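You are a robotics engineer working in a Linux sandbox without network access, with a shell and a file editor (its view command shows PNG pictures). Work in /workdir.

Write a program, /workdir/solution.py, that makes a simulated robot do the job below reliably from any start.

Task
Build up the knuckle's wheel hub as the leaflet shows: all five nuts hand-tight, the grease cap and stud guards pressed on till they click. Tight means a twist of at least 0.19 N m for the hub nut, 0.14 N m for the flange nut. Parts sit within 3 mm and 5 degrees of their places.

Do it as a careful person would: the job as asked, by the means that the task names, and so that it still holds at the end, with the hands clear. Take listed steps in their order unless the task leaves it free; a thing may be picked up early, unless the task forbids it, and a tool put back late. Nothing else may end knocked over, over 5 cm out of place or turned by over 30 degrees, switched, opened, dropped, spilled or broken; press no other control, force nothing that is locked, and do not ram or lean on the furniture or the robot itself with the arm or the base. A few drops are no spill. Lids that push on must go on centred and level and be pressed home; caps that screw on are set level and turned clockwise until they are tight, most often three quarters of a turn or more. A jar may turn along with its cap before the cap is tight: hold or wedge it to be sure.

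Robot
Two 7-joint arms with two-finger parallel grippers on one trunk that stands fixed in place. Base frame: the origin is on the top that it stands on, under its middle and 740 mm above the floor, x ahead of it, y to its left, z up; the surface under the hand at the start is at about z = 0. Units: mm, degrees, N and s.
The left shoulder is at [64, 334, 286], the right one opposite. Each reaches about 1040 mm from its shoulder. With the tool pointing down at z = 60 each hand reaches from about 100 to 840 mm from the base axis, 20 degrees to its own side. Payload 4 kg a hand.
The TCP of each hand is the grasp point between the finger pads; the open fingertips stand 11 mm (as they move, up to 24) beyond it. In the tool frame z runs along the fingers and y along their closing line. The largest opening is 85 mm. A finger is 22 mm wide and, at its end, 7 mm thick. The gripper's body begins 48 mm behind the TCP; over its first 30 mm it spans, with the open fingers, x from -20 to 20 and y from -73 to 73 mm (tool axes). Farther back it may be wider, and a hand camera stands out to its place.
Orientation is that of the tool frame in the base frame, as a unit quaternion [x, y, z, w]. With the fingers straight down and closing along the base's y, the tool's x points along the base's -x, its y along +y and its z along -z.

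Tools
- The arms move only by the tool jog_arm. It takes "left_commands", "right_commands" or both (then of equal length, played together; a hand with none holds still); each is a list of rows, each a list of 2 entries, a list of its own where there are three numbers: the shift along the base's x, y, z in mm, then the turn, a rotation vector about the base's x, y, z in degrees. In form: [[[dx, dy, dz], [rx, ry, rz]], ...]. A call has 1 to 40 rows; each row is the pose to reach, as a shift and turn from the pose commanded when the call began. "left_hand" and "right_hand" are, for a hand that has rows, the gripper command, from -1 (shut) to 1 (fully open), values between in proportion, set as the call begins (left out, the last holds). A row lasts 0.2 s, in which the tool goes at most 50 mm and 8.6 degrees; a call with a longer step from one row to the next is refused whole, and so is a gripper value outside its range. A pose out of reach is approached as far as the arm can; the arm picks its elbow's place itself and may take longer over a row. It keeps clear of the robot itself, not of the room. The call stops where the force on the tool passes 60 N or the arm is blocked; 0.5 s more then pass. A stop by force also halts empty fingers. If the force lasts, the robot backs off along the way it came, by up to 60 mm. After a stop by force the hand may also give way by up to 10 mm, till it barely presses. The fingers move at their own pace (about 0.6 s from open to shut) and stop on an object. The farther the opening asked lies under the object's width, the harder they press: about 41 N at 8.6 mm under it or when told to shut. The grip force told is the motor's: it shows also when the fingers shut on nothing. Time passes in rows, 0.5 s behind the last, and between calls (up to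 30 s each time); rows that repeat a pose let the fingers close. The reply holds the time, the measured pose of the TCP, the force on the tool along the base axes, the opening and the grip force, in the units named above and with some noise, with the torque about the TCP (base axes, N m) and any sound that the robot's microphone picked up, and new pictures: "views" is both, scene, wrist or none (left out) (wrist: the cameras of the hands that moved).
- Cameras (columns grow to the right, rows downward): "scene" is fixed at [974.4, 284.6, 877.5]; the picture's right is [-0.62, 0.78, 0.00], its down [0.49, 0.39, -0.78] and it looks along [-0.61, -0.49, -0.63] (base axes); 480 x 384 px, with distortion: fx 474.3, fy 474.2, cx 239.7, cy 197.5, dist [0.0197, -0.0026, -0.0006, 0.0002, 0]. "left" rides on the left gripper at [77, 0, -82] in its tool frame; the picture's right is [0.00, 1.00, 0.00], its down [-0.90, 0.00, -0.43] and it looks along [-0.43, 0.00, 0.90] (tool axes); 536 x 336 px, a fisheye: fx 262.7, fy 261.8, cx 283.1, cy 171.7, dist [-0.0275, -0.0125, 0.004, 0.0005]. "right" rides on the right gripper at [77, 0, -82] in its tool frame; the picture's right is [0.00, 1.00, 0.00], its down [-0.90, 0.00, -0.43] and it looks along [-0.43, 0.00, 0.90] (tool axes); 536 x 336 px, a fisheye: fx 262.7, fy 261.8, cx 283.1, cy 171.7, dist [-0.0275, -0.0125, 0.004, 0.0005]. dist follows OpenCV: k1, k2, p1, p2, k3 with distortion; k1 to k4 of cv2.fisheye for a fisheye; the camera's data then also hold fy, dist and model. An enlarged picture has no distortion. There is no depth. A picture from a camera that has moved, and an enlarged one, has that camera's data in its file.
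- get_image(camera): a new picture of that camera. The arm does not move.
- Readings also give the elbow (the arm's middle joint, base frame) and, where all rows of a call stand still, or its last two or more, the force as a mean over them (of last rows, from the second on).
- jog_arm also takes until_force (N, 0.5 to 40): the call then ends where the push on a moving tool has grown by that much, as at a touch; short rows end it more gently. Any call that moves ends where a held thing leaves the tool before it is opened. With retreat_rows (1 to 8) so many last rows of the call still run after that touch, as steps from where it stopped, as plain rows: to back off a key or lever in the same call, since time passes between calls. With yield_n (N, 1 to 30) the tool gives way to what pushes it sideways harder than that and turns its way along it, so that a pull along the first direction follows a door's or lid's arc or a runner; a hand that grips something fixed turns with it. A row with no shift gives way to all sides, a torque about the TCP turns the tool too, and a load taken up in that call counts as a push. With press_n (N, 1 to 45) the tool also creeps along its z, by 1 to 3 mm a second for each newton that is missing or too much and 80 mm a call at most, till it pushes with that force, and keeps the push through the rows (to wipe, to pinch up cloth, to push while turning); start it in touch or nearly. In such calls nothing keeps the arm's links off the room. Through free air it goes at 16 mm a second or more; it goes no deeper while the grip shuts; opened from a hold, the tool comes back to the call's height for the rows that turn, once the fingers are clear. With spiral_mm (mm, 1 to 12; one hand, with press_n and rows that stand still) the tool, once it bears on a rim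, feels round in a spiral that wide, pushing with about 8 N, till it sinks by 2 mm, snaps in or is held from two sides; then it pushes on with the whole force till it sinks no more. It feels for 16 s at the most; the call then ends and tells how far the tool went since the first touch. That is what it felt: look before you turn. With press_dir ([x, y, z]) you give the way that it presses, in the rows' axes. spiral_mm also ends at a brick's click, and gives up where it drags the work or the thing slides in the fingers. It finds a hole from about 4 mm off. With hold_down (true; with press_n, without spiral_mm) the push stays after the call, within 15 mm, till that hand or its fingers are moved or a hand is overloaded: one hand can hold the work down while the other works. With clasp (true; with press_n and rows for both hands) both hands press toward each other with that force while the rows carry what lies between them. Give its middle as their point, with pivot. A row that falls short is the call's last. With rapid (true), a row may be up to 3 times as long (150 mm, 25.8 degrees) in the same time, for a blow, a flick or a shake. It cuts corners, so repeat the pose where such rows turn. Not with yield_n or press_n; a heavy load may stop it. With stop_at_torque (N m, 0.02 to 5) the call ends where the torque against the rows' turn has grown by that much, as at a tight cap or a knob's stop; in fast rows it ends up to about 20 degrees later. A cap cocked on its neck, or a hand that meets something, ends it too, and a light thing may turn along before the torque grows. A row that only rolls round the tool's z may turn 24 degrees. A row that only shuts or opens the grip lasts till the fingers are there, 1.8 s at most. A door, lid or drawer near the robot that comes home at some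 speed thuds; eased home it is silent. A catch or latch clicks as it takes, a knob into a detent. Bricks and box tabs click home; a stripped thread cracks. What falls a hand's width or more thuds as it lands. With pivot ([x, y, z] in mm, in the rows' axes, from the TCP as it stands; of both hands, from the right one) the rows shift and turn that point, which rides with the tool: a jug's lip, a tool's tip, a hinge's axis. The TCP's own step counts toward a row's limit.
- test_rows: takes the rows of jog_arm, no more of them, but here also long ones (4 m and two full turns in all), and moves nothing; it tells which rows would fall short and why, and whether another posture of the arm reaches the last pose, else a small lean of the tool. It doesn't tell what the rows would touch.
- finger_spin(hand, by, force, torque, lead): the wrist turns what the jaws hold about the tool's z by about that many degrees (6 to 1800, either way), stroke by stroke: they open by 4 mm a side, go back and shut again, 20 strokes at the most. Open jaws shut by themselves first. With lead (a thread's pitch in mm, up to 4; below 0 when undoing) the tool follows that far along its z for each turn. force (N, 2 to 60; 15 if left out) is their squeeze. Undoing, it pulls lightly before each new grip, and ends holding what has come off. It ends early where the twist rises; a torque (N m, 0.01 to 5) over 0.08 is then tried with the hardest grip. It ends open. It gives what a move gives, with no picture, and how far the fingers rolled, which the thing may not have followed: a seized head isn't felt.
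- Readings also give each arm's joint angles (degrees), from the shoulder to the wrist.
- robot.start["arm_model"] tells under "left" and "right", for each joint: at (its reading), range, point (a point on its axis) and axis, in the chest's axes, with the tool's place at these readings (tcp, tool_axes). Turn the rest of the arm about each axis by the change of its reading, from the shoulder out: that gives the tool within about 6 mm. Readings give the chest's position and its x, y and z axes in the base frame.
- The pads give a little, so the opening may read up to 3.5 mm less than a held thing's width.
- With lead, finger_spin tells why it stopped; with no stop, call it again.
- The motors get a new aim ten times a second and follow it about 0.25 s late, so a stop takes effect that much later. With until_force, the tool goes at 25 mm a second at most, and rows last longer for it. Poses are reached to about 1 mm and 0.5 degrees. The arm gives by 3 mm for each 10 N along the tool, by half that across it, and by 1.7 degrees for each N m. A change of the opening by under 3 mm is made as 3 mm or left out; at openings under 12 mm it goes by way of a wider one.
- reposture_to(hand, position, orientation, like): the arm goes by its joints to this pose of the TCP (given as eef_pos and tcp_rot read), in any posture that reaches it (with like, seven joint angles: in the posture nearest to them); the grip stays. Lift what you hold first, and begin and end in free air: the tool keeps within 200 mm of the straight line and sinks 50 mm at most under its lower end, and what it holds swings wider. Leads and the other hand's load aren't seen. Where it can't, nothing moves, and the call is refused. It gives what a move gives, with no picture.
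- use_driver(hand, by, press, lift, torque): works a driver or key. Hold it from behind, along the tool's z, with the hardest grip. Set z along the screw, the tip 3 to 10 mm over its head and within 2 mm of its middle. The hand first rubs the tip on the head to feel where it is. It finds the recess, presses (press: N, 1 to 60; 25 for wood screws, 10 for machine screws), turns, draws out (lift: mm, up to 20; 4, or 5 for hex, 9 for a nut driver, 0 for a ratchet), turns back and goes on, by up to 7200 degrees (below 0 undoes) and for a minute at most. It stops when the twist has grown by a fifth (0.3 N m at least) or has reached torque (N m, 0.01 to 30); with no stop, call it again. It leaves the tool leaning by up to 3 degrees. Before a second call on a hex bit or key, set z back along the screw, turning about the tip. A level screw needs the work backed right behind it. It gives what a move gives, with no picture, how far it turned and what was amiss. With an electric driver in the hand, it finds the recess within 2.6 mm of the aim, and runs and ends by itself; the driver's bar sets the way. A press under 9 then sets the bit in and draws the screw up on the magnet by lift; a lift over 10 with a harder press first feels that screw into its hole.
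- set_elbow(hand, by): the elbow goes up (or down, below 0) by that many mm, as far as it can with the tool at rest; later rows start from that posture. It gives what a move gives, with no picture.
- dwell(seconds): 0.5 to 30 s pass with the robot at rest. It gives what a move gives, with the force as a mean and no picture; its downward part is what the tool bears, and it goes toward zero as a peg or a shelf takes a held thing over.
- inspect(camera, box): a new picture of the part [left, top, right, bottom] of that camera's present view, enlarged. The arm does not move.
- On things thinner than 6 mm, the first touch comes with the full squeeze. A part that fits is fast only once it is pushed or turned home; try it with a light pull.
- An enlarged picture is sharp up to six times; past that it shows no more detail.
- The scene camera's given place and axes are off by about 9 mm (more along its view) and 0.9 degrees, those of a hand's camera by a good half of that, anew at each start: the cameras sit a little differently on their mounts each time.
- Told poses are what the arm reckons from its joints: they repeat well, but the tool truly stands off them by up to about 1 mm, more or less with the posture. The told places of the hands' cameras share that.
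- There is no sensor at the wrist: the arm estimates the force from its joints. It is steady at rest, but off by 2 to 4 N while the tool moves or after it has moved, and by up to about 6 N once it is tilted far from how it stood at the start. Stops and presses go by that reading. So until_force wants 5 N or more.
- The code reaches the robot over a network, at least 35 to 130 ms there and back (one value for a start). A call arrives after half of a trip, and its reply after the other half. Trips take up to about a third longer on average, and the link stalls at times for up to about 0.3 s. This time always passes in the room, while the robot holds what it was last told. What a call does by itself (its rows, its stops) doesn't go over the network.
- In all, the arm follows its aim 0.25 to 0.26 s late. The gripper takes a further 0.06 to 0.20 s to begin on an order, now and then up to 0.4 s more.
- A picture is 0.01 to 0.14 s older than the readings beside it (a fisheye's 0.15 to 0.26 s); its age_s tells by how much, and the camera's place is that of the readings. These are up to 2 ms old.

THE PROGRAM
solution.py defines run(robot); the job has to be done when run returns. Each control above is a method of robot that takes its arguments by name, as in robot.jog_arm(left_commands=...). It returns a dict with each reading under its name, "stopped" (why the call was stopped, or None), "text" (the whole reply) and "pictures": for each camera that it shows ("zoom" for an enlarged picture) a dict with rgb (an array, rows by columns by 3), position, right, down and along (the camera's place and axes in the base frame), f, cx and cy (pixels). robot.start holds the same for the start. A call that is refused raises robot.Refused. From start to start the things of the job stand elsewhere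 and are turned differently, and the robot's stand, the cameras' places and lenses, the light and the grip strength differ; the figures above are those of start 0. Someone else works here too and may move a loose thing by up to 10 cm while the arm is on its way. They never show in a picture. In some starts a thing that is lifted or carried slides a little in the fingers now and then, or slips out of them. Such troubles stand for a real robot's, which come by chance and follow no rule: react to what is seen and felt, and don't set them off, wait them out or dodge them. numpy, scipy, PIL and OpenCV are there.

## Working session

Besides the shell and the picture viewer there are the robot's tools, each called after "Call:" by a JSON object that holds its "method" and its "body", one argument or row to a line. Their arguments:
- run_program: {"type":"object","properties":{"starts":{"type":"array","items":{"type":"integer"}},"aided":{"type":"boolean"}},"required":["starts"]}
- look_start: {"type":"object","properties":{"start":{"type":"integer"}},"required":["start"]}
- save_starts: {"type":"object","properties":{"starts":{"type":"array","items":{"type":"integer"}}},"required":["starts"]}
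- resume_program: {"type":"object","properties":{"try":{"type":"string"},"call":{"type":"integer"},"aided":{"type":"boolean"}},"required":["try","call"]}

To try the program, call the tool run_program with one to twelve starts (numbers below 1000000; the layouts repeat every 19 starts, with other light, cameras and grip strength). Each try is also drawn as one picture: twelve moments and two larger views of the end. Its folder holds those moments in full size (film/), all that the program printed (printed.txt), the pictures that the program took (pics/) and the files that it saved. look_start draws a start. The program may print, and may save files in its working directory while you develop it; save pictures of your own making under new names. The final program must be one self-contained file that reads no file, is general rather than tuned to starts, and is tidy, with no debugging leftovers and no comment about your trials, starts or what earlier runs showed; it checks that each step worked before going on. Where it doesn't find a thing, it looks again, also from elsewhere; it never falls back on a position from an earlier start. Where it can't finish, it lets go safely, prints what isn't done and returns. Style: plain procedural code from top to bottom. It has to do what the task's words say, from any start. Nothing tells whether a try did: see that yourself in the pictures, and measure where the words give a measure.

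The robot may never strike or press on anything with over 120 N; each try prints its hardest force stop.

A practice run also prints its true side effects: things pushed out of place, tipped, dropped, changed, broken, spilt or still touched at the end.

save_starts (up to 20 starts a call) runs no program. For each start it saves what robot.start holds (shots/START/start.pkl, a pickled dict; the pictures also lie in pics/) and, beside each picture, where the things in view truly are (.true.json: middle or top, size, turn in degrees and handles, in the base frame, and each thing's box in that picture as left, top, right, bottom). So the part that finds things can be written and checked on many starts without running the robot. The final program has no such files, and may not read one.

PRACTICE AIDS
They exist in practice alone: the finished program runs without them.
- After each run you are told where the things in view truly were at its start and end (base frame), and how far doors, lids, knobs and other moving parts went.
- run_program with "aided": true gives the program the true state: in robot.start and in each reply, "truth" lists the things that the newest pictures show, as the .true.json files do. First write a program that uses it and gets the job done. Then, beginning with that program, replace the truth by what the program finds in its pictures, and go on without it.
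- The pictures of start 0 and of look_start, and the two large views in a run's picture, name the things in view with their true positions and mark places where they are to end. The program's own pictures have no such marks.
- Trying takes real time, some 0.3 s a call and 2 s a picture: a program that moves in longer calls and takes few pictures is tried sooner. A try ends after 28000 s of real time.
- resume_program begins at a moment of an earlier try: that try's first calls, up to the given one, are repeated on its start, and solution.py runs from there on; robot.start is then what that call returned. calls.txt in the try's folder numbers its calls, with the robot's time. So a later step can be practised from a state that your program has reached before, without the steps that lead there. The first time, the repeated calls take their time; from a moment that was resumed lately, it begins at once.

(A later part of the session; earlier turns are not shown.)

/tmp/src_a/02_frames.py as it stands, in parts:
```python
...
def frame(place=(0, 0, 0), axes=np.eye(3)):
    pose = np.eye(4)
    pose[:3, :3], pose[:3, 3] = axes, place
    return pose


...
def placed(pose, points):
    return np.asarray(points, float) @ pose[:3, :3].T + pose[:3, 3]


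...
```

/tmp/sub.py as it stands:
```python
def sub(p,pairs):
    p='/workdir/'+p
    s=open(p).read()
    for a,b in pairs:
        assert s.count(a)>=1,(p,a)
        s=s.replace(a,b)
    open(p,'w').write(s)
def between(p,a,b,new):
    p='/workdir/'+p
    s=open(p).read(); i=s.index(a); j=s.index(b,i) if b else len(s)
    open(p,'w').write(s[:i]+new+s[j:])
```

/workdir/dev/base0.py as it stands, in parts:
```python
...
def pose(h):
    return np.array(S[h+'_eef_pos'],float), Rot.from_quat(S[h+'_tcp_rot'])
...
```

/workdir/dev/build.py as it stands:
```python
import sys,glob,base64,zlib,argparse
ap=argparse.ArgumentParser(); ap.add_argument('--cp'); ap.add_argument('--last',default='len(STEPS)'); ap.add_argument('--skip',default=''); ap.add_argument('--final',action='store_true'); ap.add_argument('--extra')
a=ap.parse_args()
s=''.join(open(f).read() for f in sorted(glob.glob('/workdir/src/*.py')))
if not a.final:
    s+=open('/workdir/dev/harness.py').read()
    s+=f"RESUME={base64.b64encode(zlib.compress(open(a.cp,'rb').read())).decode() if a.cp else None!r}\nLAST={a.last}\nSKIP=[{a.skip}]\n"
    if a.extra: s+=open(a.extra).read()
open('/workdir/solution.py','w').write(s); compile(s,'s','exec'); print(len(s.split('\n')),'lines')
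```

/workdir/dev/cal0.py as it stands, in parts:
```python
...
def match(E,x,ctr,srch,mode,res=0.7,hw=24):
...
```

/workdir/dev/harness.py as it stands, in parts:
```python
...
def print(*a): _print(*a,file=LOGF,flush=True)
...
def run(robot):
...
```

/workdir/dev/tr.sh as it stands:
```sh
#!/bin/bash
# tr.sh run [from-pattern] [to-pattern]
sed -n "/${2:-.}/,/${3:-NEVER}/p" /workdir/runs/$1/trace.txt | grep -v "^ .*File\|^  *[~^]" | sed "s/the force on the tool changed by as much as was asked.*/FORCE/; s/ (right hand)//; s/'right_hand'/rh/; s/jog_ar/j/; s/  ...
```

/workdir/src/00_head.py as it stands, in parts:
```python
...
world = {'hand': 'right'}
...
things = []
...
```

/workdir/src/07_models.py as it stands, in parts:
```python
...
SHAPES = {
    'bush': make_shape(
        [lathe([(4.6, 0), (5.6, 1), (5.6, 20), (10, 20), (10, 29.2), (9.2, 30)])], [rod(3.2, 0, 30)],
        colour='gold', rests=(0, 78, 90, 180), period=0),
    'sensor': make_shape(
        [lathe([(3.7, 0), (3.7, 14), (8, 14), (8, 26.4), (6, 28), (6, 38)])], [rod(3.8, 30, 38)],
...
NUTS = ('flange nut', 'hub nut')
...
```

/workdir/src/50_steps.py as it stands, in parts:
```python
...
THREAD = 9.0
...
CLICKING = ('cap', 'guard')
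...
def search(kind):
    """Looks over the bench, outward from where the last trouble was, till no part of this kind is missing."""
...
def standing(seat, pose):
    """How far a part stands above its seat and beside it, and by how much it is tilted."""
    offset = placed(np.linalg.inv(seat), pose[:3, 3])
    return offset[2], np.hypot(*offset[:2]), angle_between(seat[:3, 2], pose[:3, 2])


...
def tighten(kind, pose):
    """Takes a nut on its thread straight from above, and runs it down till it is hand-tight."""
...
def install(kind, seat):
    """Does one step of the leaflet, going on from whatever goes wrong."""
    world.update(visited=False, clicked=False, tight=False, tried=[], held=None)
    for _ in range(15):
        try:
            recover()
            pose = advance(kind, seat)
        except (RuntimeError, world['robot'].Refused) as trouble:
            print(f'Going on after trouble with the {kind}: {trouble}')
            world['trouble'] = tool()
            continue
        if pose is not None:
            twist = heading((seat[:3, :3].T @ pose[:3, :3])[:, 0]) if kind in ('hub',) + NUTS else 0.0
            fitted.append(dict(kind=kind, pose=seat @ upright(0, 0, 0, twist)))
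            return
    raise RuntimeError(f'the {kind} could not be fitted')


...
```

```bash
cd /workdir; export OMP_NUM_THREADS=1 OPENBLAS_NUM_THREADS=1; python3 - <<'EOF'
exec(open('/tmp/sub.py').read())
between('src/50_steps.py',"        height, beside, tilt = standing(seat, pose)\n        fast","        things[:] = [thing for thing in things if 'outlet'",'''        height, beside, tilt = standing(seat, pose)
        fast = world['tight'] if kind in NUTS else world['clicked'] or kind not in CLICKING
        in_line = beside < 6 and tilt < max(4, 280 / SHAPES[kind]['size'].max())
        if in_line and fast and height < 3.5:
            return pose
        if in_line and kind in NUTS and height < THREAD + 3:
            return tighten(kind, frame(placed(seat, height * Z), pose[:3, :3]))
''')
EOF
python3 dev/build.py
```

```text
1641 lines
```

Call:
{"method": "run_program", "body": {
  "starts": [21,24,30,31],
  "aided": true
}}

```text
start 21: the program ran to its end; ended at 2182 s after 734 calls; force stops 0; side effects: none; picture: runs/021_start21/film.png
truly, at the start (base frame, mm): splash shield middle [217.0, -626.0, 8.0], turned -30.0 degrees; bearing unit middle [310.0, -400.0, 24.0], turned -60.0 degrees; grease seal middle [396.0, -636.0, 4.0], turned -118.0 degrees; wheel hub middle [233.0, -56.0, 38.0], turned 175.0 degrees; hub washer middle [215.0, 185.0, 14.0], turned 90.0 degrees; guide bush middle [471.0, -332.0, 15.0], turned 17.0 degrees; guide bush middle [479.0, -217.0, 15.0], turned 103.0 degrees; speed sensor middle [224.0, 87.0, 8.0], turned -6.0 degrees; flange nut middle [324.0, 204.0, 7.0], turned 96.0 degrees; flange nut middle [147.0, 56.0, 7.0], turned -140.0 degrees; flange nut middle [394.0, -24.0, 7.0], turned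 12.0 degrees; flange nut middle [443.0, 19.0, 7.0], turned -72.0 degrees; hub nut middle [48.0, 82.0, 7.0], turned -22.0 degrees; grease cap middle [84.0, -101.0, 12.0], turned 161.0 degrees; stud guard middle [455.0, 103.0, 13.0], turned 42.0 degrees; stud guard middle [431.0, -72.0, 13.0], turned -147.0 degrees
truly, at the end (base frame, mm): splash shield middle [299.0, -215.0, 237.0], turned 90.0 degrees; bearing unit middle [315.0, -200.0, 231.0], turned -90.0 degrees; grease seal middle [314.0, -200.0, 255.0], turned -23.0 degrees; wheel hub middle [315.0, -200.0, 250.0], turned -180.0 degrees; hub washer middle [315.0, -200.0, 277.0], turned 32.0 degrees; guide bush middle [405.0, -134.0, 220.0], turned 47.0 degrees; guide bush middle [405.0, -262.0, 220.0], turned 105.0 degrees; speed sensor middle [274.0, -113.0, 237.0], turned -51.0 degrees; flange nut middle [279.0, -157.0, 243.0], turned 88.0 degrees; flange nut middle [351.0, -157.0, 243.0], turned -172.0 degrees; flange nut middle [351.0, -243.0, 243.0], turned -48.0 degrees; flange nut middle [279.0, -243.0, 243.0], turned -105.0 degrees; hub nut middle [315.0, -200.0, 285.0], turned 146.0 degrees; grease cap middle [315.0, -200.0, 288.0], turned 114.0 degrees; stud guard middle [281.0, -234.0, 280.0], turned 11.0 degrees; stud guard middle [280.0, -165.0, 278.0], turned -163.0 degrees
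^^^
  File "solution.py", line 1513, in install
    raise RuntimeError(f'the {kind} could not be fitted')
RuntimeError: the guard could not be fitted

failed in step guard 2179.3

start 24: the program ran to its end; ended at 3756 s after 1801 calls; force stops 0; side effects: none; picture: runs/021_start24/film.png
truly, at the start (base frame, mm): splash shield middle [187.0, -693.0, 8.0], turned -6.0 degrees; bearing unit middle [353.0, -647.0, 24.0], turned -97.0 degrees; grease seal middle [241.0, -545.0, 4.0], turned -72.0 degrees; wheel hub middle [130.0, -139.0, 38.0], turned -159.0 degrees; hub washer middle [215.0, 85.0, 14.0], turned 90.0 degrees; guide bush middle [440.0, 167.0, 15.0], turned -62.0 degrees; guide bush middle [469.0, -143.0, 15.0], turned 118.0 degrees; speed sensor middle [494.0, 7.0, 19.0], turned -141.0 degrees; flange nut middle [198.0, 196.0, 7.0], turned -108.0 degrees; flange nut middle [259.0, 39.0, 7.0], turned 71.0 degrees; flange nut middle [378.0, 60.0, 7.0], turned 10.0 degrees; flange nut middle [416.0, -314.0, 7.0], turned -169.0 degrees; hub nut middle [273.0, -144.0, 7.0], turned -32.0 degrees; grease cap middle [423.0, -28.0, 12.0], turned -119.0 degrees; stud guard middle [166.0, 46.0, 13.0], turned -98.0 degrees; stud guard middle [395.0, -140.0, 13.0], turned 101.0 degrees
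truly, at the end (base frame, mm): splash shield middle [299.0, -315.0, 237.0], turned 90.0 degrees; bearing unit middle [315.0, -300.0, 231.0], turned -90.0 degrees; grease seal middle [314.0, -300.0, 255.0], turned -8.0 degrees; wheel hub middle [315.0, -300.0, 250.0], turned 90.0 degrees; hub washer middle [360.0, -559.0, 2.0], turned 104.0 degrees; guide bush middle [405.0, -362.0, 220.0], turned -122.0 degrees; guide bush middle [405.0, -234.0, 220.0], turned 105.0 degrees; speed sensor middle [274.0, -213.0, 237.0], turned -56.0 degrees; flange nut middle [351.0, -343.0, 243.0], turned 163.0 degrees; flange nut middle [279.0, -257.0, 243.0], turned 26.0 degrees; flange nut middle [279.0, -343.0, 243.0], turned -45.0 degrees; flange nut middle [351.0, -257.0, 243.0], turned 172.0 degrees; hub nut middle [321.0, -293.0, 290.0], turned -62.0 degrees; grease cap middle [423.0, -28.0, 12.0], turned -119.0 degrees; stud guard middle [166.0, 46.0, 13.0], turned -98.0 degrees; stud guard middle [395.0, -140.0, 13.0], turned 101.0 degrees
^
  File "solution.py", line 1513, in install
    raise RuntimeError(f'the {kind} could not be fitted')
RuntimeError: the hub nut could not be fitted

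failed in step hub nut 3754.7

start 30: the program ran to its end; ended at 1624 s after 485 calls; force stops 0; side effects: none; picture: runs/021_start30/film.png
truly, at the start (base frame, mm): splash shield middle [178.0, -582.0, 8.0], turned -83.0 degrees; bearing unit middle [375.0, -564.0, 24.0], turned -172.0 degrees; grease seal middle [416.0, -712.0, 4.0], turned -168.0 degrees; wheel hub middle [273.0, -127.0, 36.0], turned 49.0 degrees; hub washer middle [215.0, 85.0, 14.0], turned 90.0 degrees; guide bush middle [475.0, -37.0, 15.0], turned 87.0 degrees; guide bush middle [384.0, 8.0, 15.0], turned -15.0 degrees; speed sensor middle [267.0, -20.0, 8.0], turned 153.0 degrees; flange nut middle [105.0, -89.0, 7.0], turned 52.0 degrees; flange nut middle [365.0, 242.0, 7.0], turned 62.0 degrees; flange nut middle [288.0, 152.0, 7.0], turned -128.0 degrees; flange nut middle [286.0, 41.0, 7.0], turned 126.0 degrees; hub nut middle [195.0, 170.0, 7.0], turned -158.0 degrees; grease cap middle [412.0, 78.0, 12.0], turned -25.0 degrees; stud guard middle [459.0, -166.0, 13.0], turned -147.0 degrees; stud guard middle [421.0, -257.0, 13.0], turned -73.0 degrees
truly, at the end (base frame, mm): splash shield middle [300.0, -316.0, 237.0], turned 90.0 degrees; bearing unit middle [315.0, -300.0, 231.0], turned -90.0 degrees; grease seal middle [315.0, -300.0, 255.0], turned -109.0 degrees; wheel hub middle [261.0, -128.0, 36.0], turned 31.0 degrees; hub washer middle [215.0, 85.0, 14.0], turned 90.0 degrees; guide bush middle [405.0, -234.0, 220.0], turned 72.0 degrees; guide bush middle [405.0, -362.0, 220.0], turned -43.0 degrees; speed sensor middle [274.0, -213.0, 237.0], turned 9.0 degrees; flange nut middle [351.0, -257.0, 243.0], turned -22.0 degrees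; flange nut middle [351.0, -343.0, 243.0], turned -50.0 degrees; flange nut middle [279.0, -343.0, 243.0], turned 152.0 degrees; flange nut middle [279.0, -257.0, 243.0], turned 70.0 degrees; hub nut middle [195.0, 170.0, 7.0], turned -158.0 degrees; grease cap middle [412.0, 78.0, 12.0], turned -25.0 degrees; stud guard middle [459.0, -166.0, 13.0], turned -147.0 degrees; stud guard middle [421.0, -257.0, 13.0], turned -73.0 degrees
^^^^^
  File "solution.py", line 1513, in install
    raise RuntimeError(f'the {kind} could not be fitted')
RuntimeError: the hub could not be fitted

failed in step hub 1620.0

start 31: the program ran to its end; ended at 2248 s after 692 calls; force stops 0; side effects: none; picture: runs/021_start31/film.png
truly, at the start (base frame, mm): splash shield middle [225.0, -552.0, 8.0], turned 124.0 degrees; bearing unit middle [431.0, -491.0, 24.0], turned 41.0 degrees; grease seal middle [444.0, -682.0, 4.0], turned 132.0 degrees; wheel hub middle [219.0, 34.0, 34.0], turned 108.0 degrees; hub washer middle [215.0, 85.0, 14.0], turned 90.0 degrees; guide bush middle [354.0, -136.0, 15.0], turned 124.0 degrees; guide bush middle [144.0, 149.0, 15.0], turned -73.0 degrees; speed sensor middle [205.0, -283.0, 29.0], turned -10.0 degrees; flange nut middle [154.0, -113.0, 7.0], turned -106.0 degrees; flange nut middle [346.0, 178.0, 7.0], turned 4.0 degrees; flange nut middle [431.0, -367.0, 7.0], turned 138.0 degrees; flange nut middle [468.0, -273.0, 7.0], turned -92.0 degrees; hub nut middle [399.0, 77.0, 7.0], turned 106.0 degrees; grease cap middle [480.0, -108.0, 12.0], turned -148.0 degrees; stud guard middle [455.0, -196.0, 13.0], turned 44.0 degrees; stud guard middle [394.0, -185.0, 13.0], turned 124.0 degrees
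truly, at the end (base frame, mm): splash shield middle [300.0, -315.0, 237.0], turned 90.0 degrees; bearing unit middle [315.0, -300.0, 231.0], turned 90.0 degrees; grease seal middle [315.0, -300.0, 255.0], turned 172.0 degrees; wheel hub middle [361.0, -559.0, 38.0], turned -180.0 degrees; hub washer middle [212.0, 107.0, 8.0], turned 97.0 degrees; guide bush middle [405.0, -234.0, 220.0], turned 91.0 degrees; guide bush middle [405.0, -362.0, 220.0], turned -164.0 degrees; speed sensor middle [274.0, -213.0, 237.0], turned 15.0 degrees; flange nut middle [351.0, -343.0, 243.0], turned -105.0 degrees; flange nut middle [279.0, -343.0, 243.0], turned -74.0 degrees; flange nut middle [351.0, -257.0, 243.0], turned 172.0 degrees; flange nut middle [279.0, -257.0, 243.0], turned -103.0 degrees; hub nut middle [399.0, 77.0, 7.0], turned 106.0 degrees; grease cap middle [480.0, -108.0, 12.0], turned -148.0 degrees; stud guard middle [455.0, -196.0, 13.0], turned 44.0 degrees; stud guard middle [394.0, -185.0, 13.0], turned 124.0 degrees
^^^^^
  File "solution.py", line 1513, in install
    raise RuntimeError(f'the {kind} could not be fitted')
RuntimeError: the hub could not be fitted

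failed in step hub 2241.8
```

```bash
cd /workdir; cat > dev/ev.sh <<'EOF'
#!/bin/bash
# ev.sh run... : events per step
for r in "$@"; do echo "== $r"; python3 - /workdir/runs/$r/trace.txt <<'PY'
import sys,re
out=[];cur=None
for l in open(sys.argv[1]):
    m=re.match(r'=== step (\d+) call (\d+) wall \d+ ?(.*)',l)
    if m: cur=[f'{m[1]} {m[3]} @{m[2]}:']; out.append(cur); continue
    if cur is None:
        cur=['prep']; out.append(cur)
    if 'PICK' in l: cur.append('p')
    if l.startswith('Going on'):
        t=l.split(': ',1)[1].strip()
        cur.append('SLIP' if 'left the tool' in t else '['+re.sub(r'the (bush|sensor|shield|bearing|flange nut|seal|hub nut|hub|washer|cap|guard) ?','',t)[:42]+']')
    if 'REFUSED' in l: cur.append('REFUSED')
    if 'thud' in l: cur.append('thud')
    if 'spiral' in l: cur.append('s')
    if re.match(r'\d+ jog_ar L',l) and 'L' not in cur[-1:]: cur.append('L')
    if 'ONSEAT' in l:
        m=re.search(r'array\(\[(.*)\]\)\) q (.*)',l); cur.append('('+','.join(x.strip() for x in m[1].split(','))+')' if m else '(none)')
for c in out:
    if len(c)>3 or (len(c)==3 and c[1]!='p'): print('  ',' '.join(c)[:600])
PY
done
EOF
chmod +x dev/ev.sh; dev/ev.sh 021_start21 021_start24 021_start30 021_start31
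```

```text
== 021_start21
   2 sensor @96: p s (0.1,3.4,4.8)
   5 flange nut @159: p (10.3,0.8,1.6) (0.7,1.2,1.2)
   6 flange nut @191: p (10.6,1.3,0.9) (2.2,0.9,1.2)
   7 flange nut @224: p (10.2,0.3,1.) (0.1,1.8,0.9)
   8 flange nut @255: p [is no longer where it was] p s (9.9,2.2,1.) (0.8,0.7,1.2)
   9 seal @293: p thud SLIP (none) p (0.2,3.7,0.6)
   10 hub @332: p [is no longer where it was] p (2.4,1.9,1.4)
   11 washer @359: p p [is not in the fingers] p [is not in the fingers] p [is not in the fingers] p s s (-1.,1.8,1.2)
   12 hub nut @440: p [has slipped out] SLIP p thud SLIP (none) p thud (none) p (8.4,2.5,0.1) (-0.3,2.5,1.9)
   13 cap @538: (2.8,1.8,0.6) p (-0.4,1.8,0.7)
   15 guard @583: p thud SLIP (none) p [is not in the fingers] (none) p s (1.9,0.5,3.)
   16 guard @645: p s (1.8,1.9,2.7)
   17 guard @669: [there is no way to grasp ] [there is no way to grasp ] [there is no way to grasp ] [there is no way to grasp ] [there is no way to grasp ] [there is no way to grasp ] [there is no way to grasp ]
== 021_start24
   2 sensor @97: p [is no longer where it was] p s (-0.2,2.,4.7)
   5 flange nut @162: p (10.4,0.1,1.1) (0.7,0.1,0.4)
   6 flange nut @193: p (8.1,0.5,0.3) (-2.1,1.3,0.8)
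   7 flange nut @224: p (10.6,0.2,1.4) (-0.3,0.8,0.7)
   8 flange nut @254: p (10.4,0.7,1.1) (0.9,0.4,0.3)
   10 hub @306: p (3.7,0.3,0.2) p (3.4,0.4,0.3)
   11 washer @343: p p [is not in the fingers] p [is not in the fingers] p [is not in the fingers] p [is not in the fingers] p s s s [does not go onto its seat] (5.,2.2,1.3) p [is not in the fingers] (2.4,1.7,1.2)
   12 hub nut @453: p (none) [no hub nut is to be seen] (none) [no hub nut is to be seen] (none) [no hub nut is to be seen] (none) [no hub nut is to be seen] (none) [no hub nut is to be seen] (none) [no hub nut is to be seen] (none) [no hub nut is to be seen] (none) [no hub nut is to be seen] (none) [no hub nut is to be seen] (none) [no hub nut is to be seen] (none) [no hub nut is to be seen] (none) [no hub nut is to be seen] (none) [no hub nut is to be seen] (none) [no hub nut is to be seen]
== 021_start30
   0 bush @57: p SLIP p s s (1.7,1.3,0.7)
   1 bush @110: p [does not lie as it seemed] p p (0.4,1.4,0.6)
   2 sensor @147: p p (-0.2,3.,4.9)
   3 shield @180: p s s (1.1,0.5,0.1)
   5 flange nut @231: p (11.3,0.2,0.7) (3.1,1.1,1.4)
   6 flange nut @263: p (10.1,0.3,1.) (0.9,0.7,0.5)
   7 flange nut @294: p [is no longer where it was] p SLIP (none) p (9.8,0.5,0.9) (1.6,0.4,0.8)
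   8 flange nut @348: p (9.8,0.4,0.7) (1.1,0.2,0.5)
   10 hub @399: p [the fingers touched something at ] SLIP p p [there is no way to grasp ] [there is no way to grasp ] [there is no way to grasp ] [there is no way to grasp ] [there is no way to grasp ]
== 021_start31
   2 sensor @96: L p s (-0.6,2.9,4.6)
   3 shield @145: p [stopped in row 23 (right hand): the arm wa] (none) p (2.5,0.6,0.4)
   4 bearing @184: p s (0.1,0.4,0.7)
   5 flange nut @206: p (10.5,0.5,1.) (0.3,1.3,1.1)
   6 flange nut @236: p (11.3,0.4,1.2) (0.3,0.4,0.5)
   7 flange nut @267: p thud SLIP (none) p s (9.9,0.1,1.) (-1.9,1.3,2.3)
   8 flange nut @323: p p (8.6,0.6,0.9) (-1.6,1.,1.9)
   10 hub @396: p [is no longer where it was] p s s s [does not go onto its seat] (none) p [is no longer where it was] (none) p s s s [does not go onto its seat] (none) p [is no longer where it was] (none) p SLIP (none) p s s s [does not go onto its seat] (none) p [is no longer where it was] (none) p SLIP (none) p s s s [does not go onto its seat] SLIP (none) p (none) p (none) p (none) p
```

```bash
cd /workdir; for s in 21 24 30 31; do grep "=== step" runs/021_start$s/trace.txt | awk '{printf "%s:%s ", $3,$7}'; echo; ls -l --time-style=full-iso runs/021_start$s/trace.txt | cut -c30-70; done; dev/tr.sh 021_start24 "step 11" "step 12" | grep -v "look\|repost" | cut -c1-170 | head -60
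```

```text
0:100 1:131 2:157 3:189 4:225 5:262 6:495 7:774 8:1049 9:1316 10:1377 11:1438 12:1669 13:2035 14:2148 15:2239 16:2517 17:2669 
9 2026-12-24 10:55:40.432328692 +0000 run
0:109 1:138 2:168 3:207 4:241 5:277 6:508 7:802 8:1071 9:1309 10:1348 11:1419 12:1709 
36 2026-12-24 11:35:16.993128221 +0000 ru
0:97 1:193 2:257 3:329 4:407 5:442 6:694 7:960 8:1249 9:1478 10:1510 
0 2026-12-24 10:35:38.198437715 +0000 run
0:101 1:134 2:165 3:269 4:352 5:416 6:660 7:956 8:1268 9:1561 10:1599 
3 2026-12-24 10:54:37.083289119 +0000 run
=== step 11 call 343 wall 1419 washer
344 j 3 t1304 [374.4 -300.9 431.4] F [-0.1 0.5 1.2] op 54.7 0 q3 11 
 PICK washer [214.1 85.3 11.8] yaw 0.0 axis [-0. 0.] tilt 0 slant 0 askew 0
346 j 15 {rh: -0.01} t1312 [218.7 82.2 128.3] F [-0.1 0.9 2.2] op 41.8 0 q3 -4 
348 j 5 t1315 [215.4 85.3 53.7] F [-1.2 -0.3 0.6] op 41.8 0 q3 -4 
349 j 3 {'until_force': 14} t1317 [215.3 84.4 35.3] F [-0.8 0.1 2.2] op 41.8 0 q3 -4 
350 j 1 {rh: -1.0} t1318 [215.1 84.7 35.7] F [-0.1 0.7 3.3] op 32.0 26 q3 -3 
351 j 3 t1320 [215.5 83.8 63.5] F [0. 0. 0.6] op 32.0 27 q3 -3 
 INHAND washer shift [0.4 -0.1 0.3] turn [0. -0.4 0.] rel [-99.5 384. 39.5] yaw -0.1 axis [0.2 0.9] q 0.64
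353 j 12 t1323 [159.6 190.1 53.6] F [0.2 0.7 1.3] op 32.0 26 q3 6 
354 j 8 {'until_force': 8} t1325 [160.3 189.8 23.8] F [-1. 0.8 4.5] op 32.0 27 q3 6 
355 j 1 {rh: -0.06} t1326 [160.3 189.6 22.5] F [0.4 0.6 2.3] op 40.7 0 q3 6 
356 j 23 t1332 [251.5 99.4 430.6] F [-1.7 0.9 0.] op 40.7 0 q3 12 
 PICK washer [160.5 190.2 -0.2] yaw -30.2 axis [-0.1 -0.] tilt 0 slant 0 askew 0
358 j 17 {rh: -0.01} t1338 [176.2 177.5 113.4] F [0.4 0.5 1.8] op 40.7 0 q3 -5 
360 j 5 t1340 [160.9 190.5 44.] F [0.1 1.2 1.5] op 40.7 0 q3 -4 
361 j 3 {'until_force': 14} t1342 [161. 190.5 24.7] F [-0.7 -0.2 1.5] op 40.7 0 q3 -4 
362 j 1 {rh: -1.0} t1343 [161. 191.4 26.9] F [-0.6 1.2 5.5] op 0.0 17 q3 -4 
363 j 1 {rh: -0.01} t1344 [161. 191.1 26.8] F [-0.9 0.5 1.4] op 42.1 0 q3 -4 
Going on after trouble with the washer: the washer is not in the fingers
364 j 23 t1350 [251.6 98.6 427.6] F [-1.5 0.6 -0.4] op 42.1 0 q3 -4 
365 j 4 t1351 [169.8 130.1 400.2] F [-0.9 -0.3 1.7] op 42.1 0 q3 -6 
 NEW washer [160.5 191. -0.5] tilt 0 s 1.97
 PICK washer [160.5 191. -0.5] yaw -0.0 axis [0. 0.] tilt 0 slant 0 askew 0
367 j 3 t1355 [251.3 98.1 430.6] F [0.1 0.9 1.3] op 42.1 0 q3 -2 
368 j 17 {rh: -0.01} t1359 [176.6 179.3 112.9] F [-1.5 0.3 0.5] op 42.1 0 q3 -5 
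370 j 5 t1362 [162.2 190.3 43.9] F [-0.5 -0.3 1.7] op 42.1 0 q3 -5 
371 j 3 {'until_force': 14} t1363 [161.6 190.8 24.5] F [-0.8 0. 1.2] op 42.1 0 q3 -4 
372 j 1 {rh: -1.0} t1364 [160.7 191.8 27.] F [-1.8 0.4 6.] op 0.0 17 q3 -5 
373 j 1 {rh: -0.01} t1366 [160.8 191.6 27.] F [-0.2 0.5 1.1] op 42.1 0 q3 -4 
Going on after trouble with the washer: the washer is not in the fingers
374 j 23 t1371 [251.9 98.3 428.7] F [0. 0.7 2.] op 42.1 0 q3 -4 
375 j 4 t1373 [169.6 130.4 399.4] F [-0.2 0.3 0.9] op 42.1 0 q3 -6 
 NEW washer [159.5 191.4 -0.4] tilt 0 s 1.97
 PICK washer [159.5 191.4 -0.4] yaw 0.0 axis [0. 0.] tilt 0 slant 0 askew 0
377 j 3 t1376 [252.2 99.1 430.2] F [-0.1 1.5 1.2] op 42.1 0 q3 -3 
378 j 3 t1378 [249.9 100. 430.1] F [-0.8 0.1 1.2] op 42.1 0 q3 0 
379 j 17 {rh: -0.01} t1382 [176.3 177.4 112.8] F [0. 0.5 1.5] op 42.1 0 q3 -3 
381 j 7 t1385 [161.4 191.8 44.8] F [-0.4 0.1 0.7] op 42.1 0 q3 -7 
382 j 2 t1386 [160. 191.7 43.9] F [0. 1.1 0.9] op 42.1 0 q3 -7 
383 j 3 {'until_force': 14} t1387 [160.2 191.5 24.4] F [-0.9 0.2 1.7] op 42.1 0 q3 -7 
384 j 1 {rh: -1.0} t1388 [160. 192.5 26.8] F [-0.6 1.2 6.1] op 0.0 17 q3 -7 
385 j 1 {rh: -0.01} t1390 [160. 192. 26.8] F [-0.2 0.9 1.5] op 42.1 0 q3 -7 
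Going on after trouble with the washer: the washer is not in the fingers
386 j 23 t1395 [251.9 98.8 427.9] F [-0.5 0.2 0.9] op 42.1 0 q3 -7 
387 j 4 t1397 [169. 130.4 400.2] F [-0.6 -0.4 1.6] op 42.1 0 q3 -11 
 NEW washer [158. 192.1 -0.4] tilt 0 s 1.97
 PICK washer [158. 192.1 -0.4] yaw 0.0 axis [0. 0.] tilt 0 slant 0 askew 0
389 j 3 t1400 [252.6 99.4 430.8] F [-1.2 0.2 0.6] op 42.1 0 q3 -8 
390 j 3 t1402 [250.8 99. 429.] F [0.2 1.2 0.2] op 42.1 0 q3 -2 
391 j 17 {rh: -0.01} t1406 [174.6 178.4 113.4] F [-0.4 0.6 1.5] op 42.1 0 q3 -6 
393 j 7 t1408 [159.3 192.3 44.9] F [-0.6 1.4 1.8] op 42.1 0 q3 -10 
394 j 3 {'until_force': 14} t1410 [159. 191.5 24.1] F [-0.2 -0.3 0.9] op 42.1 0 q3 -9 
395 j 1 {rh: -1.0} t1412 [159. 192.6 26.8] F [-0.6 0. 5.7] op 0.0 17 q3 -9 
396 j 1 {rh: -0.01} t1413 [159.1 192.4 26.8] F [-0.4 0.2 1.] op 42.1 0 q3 -9 
Going on after trouble with the washer: the washer is not in the fingers
397 j 23 t1418 [250.6 98.8 427.5] F [-1.1 0.3 1.] op 42.1 0 q3 -10 
398 j 4 t1420 [169.6 130.6 399.9] F [-0.8 1.1 1.4] op 42.1 0 q3 -14 
 NEW washer [157.9 193.3 -0.5] tilt 0 s 1.97
 PICK washer [157.9 193.3 -0.5] yaw 0.0 axis [0. 0.] tilt 0 slant 0 askew 0
```

```bash
cd /workdir; dev/tr.sh 021_start24 "^398 " "^470 " | grep -v "look\|repost" | cut -c1-200 | sed -n '8,62p'
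```

```text
405 j 2 t1432 [158.7 192.2 44.3] F [0.1 0.3 0.9] op 42.1 0 q3 -12 
406 j 3 {'until_force': 14} t1434 [159.2 191.8 23.7] F [-0.1 1.1 1.6] op 42.1 0 q3 -11 
407 j 1 {rh: -1.0} t1435 [159. 191.8 23.9] F [0.1 -0.5 1.4] op 32.0 26 q3 -11 
408 j 3 t1436 [159.2 192. 53.8] F [-1. 0.8 -0.6] op 32.0 27 q3 -12 
 INHAND washer shift [-0.3 -0.1 -0.2] turn [0. -0.5 0.] rel [-155.6 492.2 29.8] yaw -0.1 axis [0.3 0.2] q 0.62
410 j 27 t1443 [315. -300. 324.2] F [-0.7 1. 1.5] op 32.0 27 q3 6 
 TRUTH hub washer [315.0, -299.0, 303.0] 89.0 1 [301.0, 305.0]
 INHAND washer shift [-0.2 -0.1 -0.2] turn [0.1 -0.4 0.1] rel [-0.1 -0. 300.4] yaw 29.9 axis [0.1 0.5] q 0.62
412 j 2 t1444 [314.7 -299.9 324.5] F [-0.3 1.2 1.6] op 32.0 27 q3 6 
413 j 7 {'until_force': 10} t1447 [315.2 -300.7 302.8] F [-0.1 0.8 2.4] op 32.0 26 q3 7 stopped in row 7: FORCE
 TRUTH hub washer [315.0, -299.0, 281.0] 89.0 1 [279.0, 283.0]
 INHAND washer shift [0. 0. 0.] turn [-0.1 0.1 -0.] rel [0.2 -0.5 279.] yaw 29.8 axis [-0.3 -0.] q 0.54
415 j 2 {'press_n': 12, 'spiral_mm': 4, 'press_dir': [-0.0, -0.0, -1.0]} t1457 [314.7 -302.5 302.5] F [-0.4 1.5 1.7] op 32.0 27 q3 7 the right tool went since the first touch: [-0.7, -1.9, -
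416 j 2 {'until_force': 10} t1458 [314.7 -302.5 302.5] F [-0.4 1.4 1.8] op 32.0 27 q3 7 stopped in row 2: FORCE
 TRUTH hub washer [314.0, -300.0, 281.0] 89.0 0 [279.0, 283.0]
 INHAND washer shift [0.5 -0.1 0.5] turn [-0. -3.9 -0.1] rel [-0.6 -1.7 278.2] yaw 30.0 axis [-1.1 3.2] q 0.51
418 j 2 t1460 [314.9 -302.6 324.8] F [-0.8 1. 0.8] op 32.0 27 q3 7 
 TRUTH hub washer [314.0, -300.0, 303.0] 89.0 0 [302.0, 305.0]
 INHAND washer shift [0.8 0.1 -0.6] turn [0. 2.9 0.] rel [-0.6 -1. 301.1] yaw 30.0 axis [-0.3 0.4] q 0.66
420 j 2 t1461 [315.6 -302.1 323.1] F [0.6 0.6 1.] op 32.0 27 q3 8 
421 j 7 {'until_force': 10} t1463 [315.3 -302.2 302.9] F [-0.5 -0.2 2.2] op 32.0 27 q3 8 stopped in row 7: FORCE
 TRUTH hub washer [315.0, -299.0, 281.0] 89.0 0 [280.0, 283.0]
 INHAND washer shift [-0. 0.1 0.] turn [-0.1 -0.6 -0.2] rel [-0.1 -0.3 279.2] yaw 30.1 axis [-0.6 0.4] q 0.53
423 j 2 {'press_n': 12, 'spiral_mm': 4, 'press_dir': [-0.0, -0.0, -1.0]} t1469 [314.8 -303.9 302.8] F [0.1 1.5 2.] op 32.0 27 q3 8 the right tool went since the first touch: [-0.7, -1.9, 0.1
424 j 2 {'until_force': 10} t1470 [314.8 -303.9 302.8] F [0. 0.2 1.4] op 32.0 27 q3 8 stopped in row 2: FORCE
 TRUTH hub washer [314.0, -301.0, 281.0] 89.0 1 [279.0, 283.0]
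 INHAND washer shift [0.3 -0. -0.5] turn [0. 0.1 0.] rel [-0.5 -1.6 279.7] yaw 30.2 axis [-1.1 -0.1] q 0.54
426 j 2 t1471 [314.7 -304.2 322.9] F [-0.9 0.5 0.] op 32.0 27 q3 8 
 TRUTH hub washer [314.0, -301.0, 302.0] 90.0 1 [300.0, 303.0]
 INHAND washer shift [0. 0. 0.] turn [0. -0.2 0.] rel [-0.5 -1.8 299.8] yaw 30.2 axis [-1.2 -0.1] q 0.64
428 j 2 t1473 [315.5 -301.8 322.9] F [-0.2 0.5 1.4] op 32.0 27 q3 8 
429 j 7 {'until_force': 10} t1475 [316. -302.2 302.4] F [-0.6 0.6 1.7] op 32.0 27 q3 8 stopped in row 7: FORCE
 TRUTH hub washer [315.0, -299.0, 281.0] 89.0 1 [279.0, 283.0]
 INHAND washer shift [-0.1 -0. -0.] turn [0. -0.4 0.] rel [0.3 0.1 279.3] yaw 30.2 axis [-0.1 0.3] q 0.54
431 j 2 {'press_n': 12, 'spiral_mm': 4, 'press_dir': [-0.0, -0.0, -1.0]} t1480 [315. -304. 302.7] F [0.4 1.2 2.1] op 32.0 26 q3 8 the right tool went since the first touch: [-1.0, -1.9, 0.1]
432 j 2 {'until_force': 10} t1482 [315. -304. 302.7] F [0.6 1. 1.5] op 32.0 26 q3 8 stopped in row 2: FORCE
 TRUTH hub washer [314.0, -301.0, 281.0] 89.0 1 [279.0, 283.0]
 INHAND washer shift [0. 0. 0.] turn [0. -0.1 0.] rel [-0.4 -1.5 279.6] yaw 30.0 axis [-1. 0.] q 0.51
434 j 2 t1483 [314.5 -304.1 323.] F [-0.1 -0.3 0.7] op 32.0 27 q3 8 
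Going on after trouble with the washer: the washer does not go onto its seat
435 j 27 t1489 [361.7 -562.1 52.8] F [-0.4 0.8 1.] op 32.0 26 q3 2 
436 j 8 {'until_force': 8} t1492 [361.7 -562. 24.3] F [-0.9 0.6 2.2] op 32.0 27 q3 -3 stopped in row 8: FORCE
437 j 1 {rh: -0.06} t1493 [361.7 -562. 24.2] F [-0.8 0.5 1.3] op 40.3 0 q3 -3 
438 j 22 t1498 [368.3 -575.3 430.2] F [-0.1 0.9 0.6] op 40.3 0 q3 -5 
440 j 3 t1508 [320.8 -301. 393.9] F [0. 0.2 1.6] op 40.3 0 q3 -14 
 ONSEAT washer ('[2.2 0.4 281.] yaw 0.1 axis [1.3 0.1]', array([5. , 2.2, 1.3])) q 0.50
 PICK washer [317.2 -299.7 281.] yaw 0.1 axis [1.3 0.1] tilt 1 slant 1 askew 0
442 j 2 t1512 [375. -300.1 429.9] F [-0.7 0.5 0.3] op 40.3 0 q3 -13 
444 j 3 {rh: -0.01} t1514 [321.9 -299. 391.1] F [-0.8 0.8 1.1] op 40.3 0 q3 -1 
445 j 5 t1517 [316.9 -300.2 322.8] F [-0.7 0.9 1.3] op 40.3 0 q3 -1 
446 j 2 t1518 [317.6 -299.6 323.5] F [-0.3 0. 1.1] op 40.3 0 q3 -1 
447 j 3 {'until_force': 14} t1520 [318.5 -299.6 303.2] F [0.3 0.2 2.] op 40.3 0 q3 -1 
448 j 1 {rh: -1.0} t1521 [318.5 -299.3 303.6] F [0. 2.2 3.6] op 15.1 27 q3 -1 
449 j 1 {rh: -0.01} t1522 [317.9 -300. 303.8] F [-0.9 1.3 1.6] op 42.1 0 q3 -1 
Going on after trouble with the washer: the washer is not in the fingers
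```

```bash
cd /workdir; grep -h ONSEAT runs/021_*/trace.txt | python3 -c "
import sys,re,collections
d=collections.defaultdict(list)
for l in sys.stdin:
    m=re.match(r'\s*ONSEAT (.*?) (None|\().* q (.*)',l); d[m[1],m[2]=='None'].append(m[3])
for k in sorted(d): print(k,' '.join(sorted(set(d[k]))))
"; for s in 21 24 30 31; do echo == $s; grep -B7 "left the tool" runs/021_start$s/trace.txt | grep "INHAND\|left the tool" | grep -v "^Going" | sed "s/the commanded.*//; s/shift.*rel/rel/; s/F \[[^]]*\]//; s/(right hand): the held thing left the tool//" | cut -c1-130; done
```

```text
('bearing', False) 0.58 0.59 0.60 0.61
('bush', False) 0.76 0.80 0.82 0.83 0.84
('cap', False) 0.85
('flange nut', False) 0.49 0.51 0.52 0.53 0.55 0.56 0.57 0.58 0.59 0.60 0.61 0.62 0.63 0.64 0.65 0.67
('flange nut', True) 0.19 0.21
('guard', False) 0.69 0.70 0.72
('guard', True) 0.28 0.29
('hub', False) 0.58 0.59 0.60
('hub', True) 0.22 0.23 0.24 0.25
('hub nut', False) 0.70 0.71
('hub nut', True) 0.25 0.28 0.29 0.30 0.31
('seal', False) 0.61 0.64 0.68
('seal', True) 0.27
('sensor', False) 0.80 0.83
('shield', False) 0.75 0.76 0.78 0.79
('shield', True) 0.32
('washer', False) 0.49 0.50 0.62
== 21
   INHAND seal rel [  82.4 -436.3   31.2] yaw 0.1 axis [ 0.1 -0. ] q 0.60
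303 jog_ar 25  t1211 [ 372.  -507.1  153.9]  op 2.2 0 q3 -8 heard: thud | stopped in row 9 
449 jog_ar 21  t1493 [50.5 84.7 57.7]  op 0.0 19 q3 -11 stopped in row 1 
   INHAND hub nut rel [-271.   277.9   30.6] yaw 19.4 axis [0.5 0.5] q 0.65
463 jog_ar 26  t1521 [ 255.9 -116.3  314.9]  op 0.0 18 q3 7 heard: thud | stopped in row 21 
   INHAND guard rel [-55.6 351.   30.7] yaw 0.2 axis [3.4 0.9] q 0.79
593 jog_ar 20  t1923 [271.8 -34.2 260.8]  op 0.0 18 q3 6 heard: thud | stopped in row 13 
== 24
== 30
65 jog_ar 3  t121 [383.1   8.5  76.3]  op 0.0 25 q3 3 stopped in row 3 
   INHAND flange nut rel [ 49.9 540.9  26.7] yaw 4.5 axis [-0.2 -0.2] q 0.65
308 jog_ar 30  t943 [350.4 142.9 113.1]  op 0.0 23 q3 0 stopped in row 6 
408 jog_ar 23  t1459 [285.8 -90.4  78.5]  op 57.2 0 q3 0 stopped in row 4 
== 31
   INHAND flange nut rel [-162.2  185.8   29.7] yaw 13.6 axis [ 0.2 -0.3] q 0.63
277 jog_ar 35  t936 [ 174.1 -102.5  166.5]  op 0.0 32 q3 -3 heard: thud | stopped in row 9 
509 jog_ar 3  t1812 [ 323.  -613.1   91.4]  op 0.0 35 q3 -8 stopped in row 3 
578 jog_ar 3  t1982 [ 353.2 -580.6   87.7]  op 22.0 3 q3 -13 stopped in row 3 
   INHAND hub rel [  0.4   1.6 265.1] yaw -89.5 axis [0.5 0.5] q 0.21
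623 jog_ar 21  t2104 [ 384.6 -610.2  105.3]  op 35.6 1 q3 -10 stopped in row 21 
```

```bash
cd /workdir; dev/tr.sh 021_start31 "step 10" "does not go" | grep -v "repost" | cut -c1-170 | head -50; dev/tr.sh 021_start31 "step 3" "arm was" | tail -8
```

```text
=== step 10 call 396 wall 1599 hub
397 j 3 t1512 [370.8 -300.5 430.8] F [0.2 -0.6 0.9] op 65.6 0 q3 -4 
 PICK hub [285.4 215.5 1.2] yaw 119.7 axis [0.2 -0.1] tilt 0 slant 0 askew 0
399 j 14 {rh: 0.32} t1518 [280.6 193.2 168.] F [-0.6 -0.1 0.1] op 56.4 0 q3 -2 
400 look
 TRUTH wheel hub [305.0, 230.0, 34.0] 150.0 59 [-25.0, 93.0]
 GONE hub [285.4 215.5 1.2]
 NEW hub [279.3 245.5 16.5] tilt 57 s 1.41
Going on after trouble with the hub: the hub is no longer where it was
401 j 13 t1523 [250.7 100.3 428.5] F [0.3 -0.6 -0.4] op 56.4 0 q3 -2 
 PICK hub [279.3 245.5 16.5] yaw -30.0 axis [41.6 -24.5] tilt 57 slant 47 askew 10
402 j 9 t1526 [407.9 -14.7 431.1] F [0.2 0.1 1.3] op 56.4 0 q3 12 
403 j 18 {rh: 0.32} t1530 [341. 173.8 139.7] F [-0.4 -1.7 0.8] op 56.4 0 q3 0 
404 look
 TRUTH wheel hub [305.0, 230.0, 34.0] 150.0 59 [-25.0, 93.0]
405 j 6 t1533 [334.8 213.5 78.9] F [0.8 -0.3 -1.4] op 56.4 0 q3 -5 
406 j 2 t1534 [335. 213.4 78.5] F [0.5 -0.6 -1.7] op 56.4 0 q3 -5 
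407 j 3 {'until_force': 14} t1536 [334.4 212.3 58.3] F [1. -1.4 -0.5] op 56.4 0 q3 -5 
408 j 1 {rh: -1.0} t1537 [334.5 212.4 58.4] F [1. -1.2 -0.8] op 46.0 43 q3 -5 
409 j 3 t1539 [334.6 213.7 89.] F [0.1 -1.9 -8.2] op 46.0 42 q3 -5 
410 look
 TRUTH wheel hub [313.0, 226.0, 55.0] 150.0 23 [2.0, 107.0]
 INHAND hub shift [0.8 0. 0.4] turn [-0.1 0.4 0.] rel [-36.4 546.7 46.4] yaw -29.5 axis [41.8 -24.7] q 0.17
411 j 32 t1547 [314.1 -298.8 376.5] F [0.8 -0.3 -5.4] op 46.0 43 q3 5 
412 look
 TRUTH wheel hub [314.0, -313.0, 337.0] 90.0 30 [281.0, 393.0]
 INHAND hub shift [-0.2 -0. -0.1] turn [0.1 0.1 0.3] rel [-0.5 -0. 299.7] yaw -90.2 axis [-0. -0.2] q 0.18
413 j 2 t1548 [315.3 -298.1 376.7] F [0.5 0.4 -5.3] op 46.0 42 q3 5 
414 j 23 {'until_force': 10} t1551 [315.8 -299.2 342.4] F [0.7 -2. -3.3] op 46.0 42 q3 4 stopped in row 12: FORCE
415 look
 TRUTH wheel hub [316.0, -317.0, 306.0] 90.0 42 [247.0, 364.0]
 INHAND hub shift [-0.2 0. -0.1] turn [0.1 0.1 -0.7] rel [1.8 -0.9 265.7] yaw -89.2 axis [-0.5 0.4] q 0.16
416 j 2 {'press_n': 12, 'spiral_mm': 4, 'press_dir': [-0.0, -0.0, -1.0]} t1568 [317.9 -307.2 337.9] F [6. -2.8 0.8] op 46.0 42 q3 4 the right tool went since the first to
417 j 14 {'until_force': 10} t1570 [316.7 -307.1 338.1] F [2. -1.4 -5.4] op 46.0 43 q3 4 stopped in row 3: FORCE
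418 look
 TRUTH wheel hub [317.0, -323.0, 299.0] 90.0 33 [242.0, 355.0]
 INHAND hub shift [-0.4 0.1 -0.3] turn [0.1 0.1 -0.2] rel [2.8 -9.1 261.6] yaw -89.2 axis [-0.7 1.1] q 0.23
419 j 3 t1571 [314.6 -306. 376.5] F [1.1 0.4 -6.1] op 46.0 43 q3 4 
420 look
 TRUTH wheel hub [315.0, -320.0, 336.0] 90.0 28 [281.0, 391.0]
 INHAND hub shift [-0.2 -0.1 -0.1] turn [-0. 0. 0.4] rel [-0.2 -7.5 300.1] yaw -89.6 axis [-0. 0.9] q 0.23
421 j 2 t1573 [315.2 -299.9 376.4] F [0.9 0.2 -5.3] op 46.0 42 q3 4 
422 j 23 {'until_force': 10} t1576 [316.1 -300.2 340.1] F [1.2 -1.9 -3.6] op 46.0 43 q3 3 stopped in row 12: FORCE
423 look
 TRUTH wheel hub [316.0, -319.0, 304.0] 90.0 43 [245.0, 362.0]
 INHAND hub shift [0.7 0.1 0.3] turn [0.1 0.6 -0.1] rel [1.5 -1.8 263.6] yaw -89.9 axis [-0.2 1.] q 0.18
424 j 2 {'press_n': 12, 'spiral_mm': 4, 'press_dir': [-0.0, -0.0, -1.0]} t1593 [315.9 -299.7 339.6] F [-0.5 -3.8 1.7] op 46.0 42 q3 2 the right tool went since the first 
425 j 14 {'until_force': 10} t1594 [316. -299.8 339.4] F [0.5 -2.5 -3.5] op 46.0 42 q3 2 stopped in row 3: FORCE
426 look
 TRUTH wheel hub [316.0, -320.0, 303.0] 91.0 44 [243.0, 363.0]
150 look
151 j 5 t324 [201.4 -623.5 50.1] F [-0.5 -0.7 1.2] op 13.2 0 q3 3 
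152 j 3 {'until_force': 14} t325 [201.8 -624.1 30.6] F [-0.8 -1. 2.3] op 13.2 0 q3 3 
153 j 1 {rh: -1.0} t326 [201.7 -624.4 30.6] F [-0.6 -0.9 1.5] op 3.2 39 q3 4 
154 j 3 t328 [202.1 -624. 61.1] F [-0.9 -0.1 -2.1] op 3.2 39 q3 3 
155 look
 INHAND shield shift [0.7 0.5 1.] turn [-0.6 -0.2 -0.2] rel [-84.9 -230.3 30.8] yaw 124.1 axis [-0.2 1.] q 0.77
156 j 23 t334 [205. -425.2 343.9] F [-0.6 -1.6 -1.4] op 3.6 39 q3 -20 stopped in row 23: the arm was blocked
```

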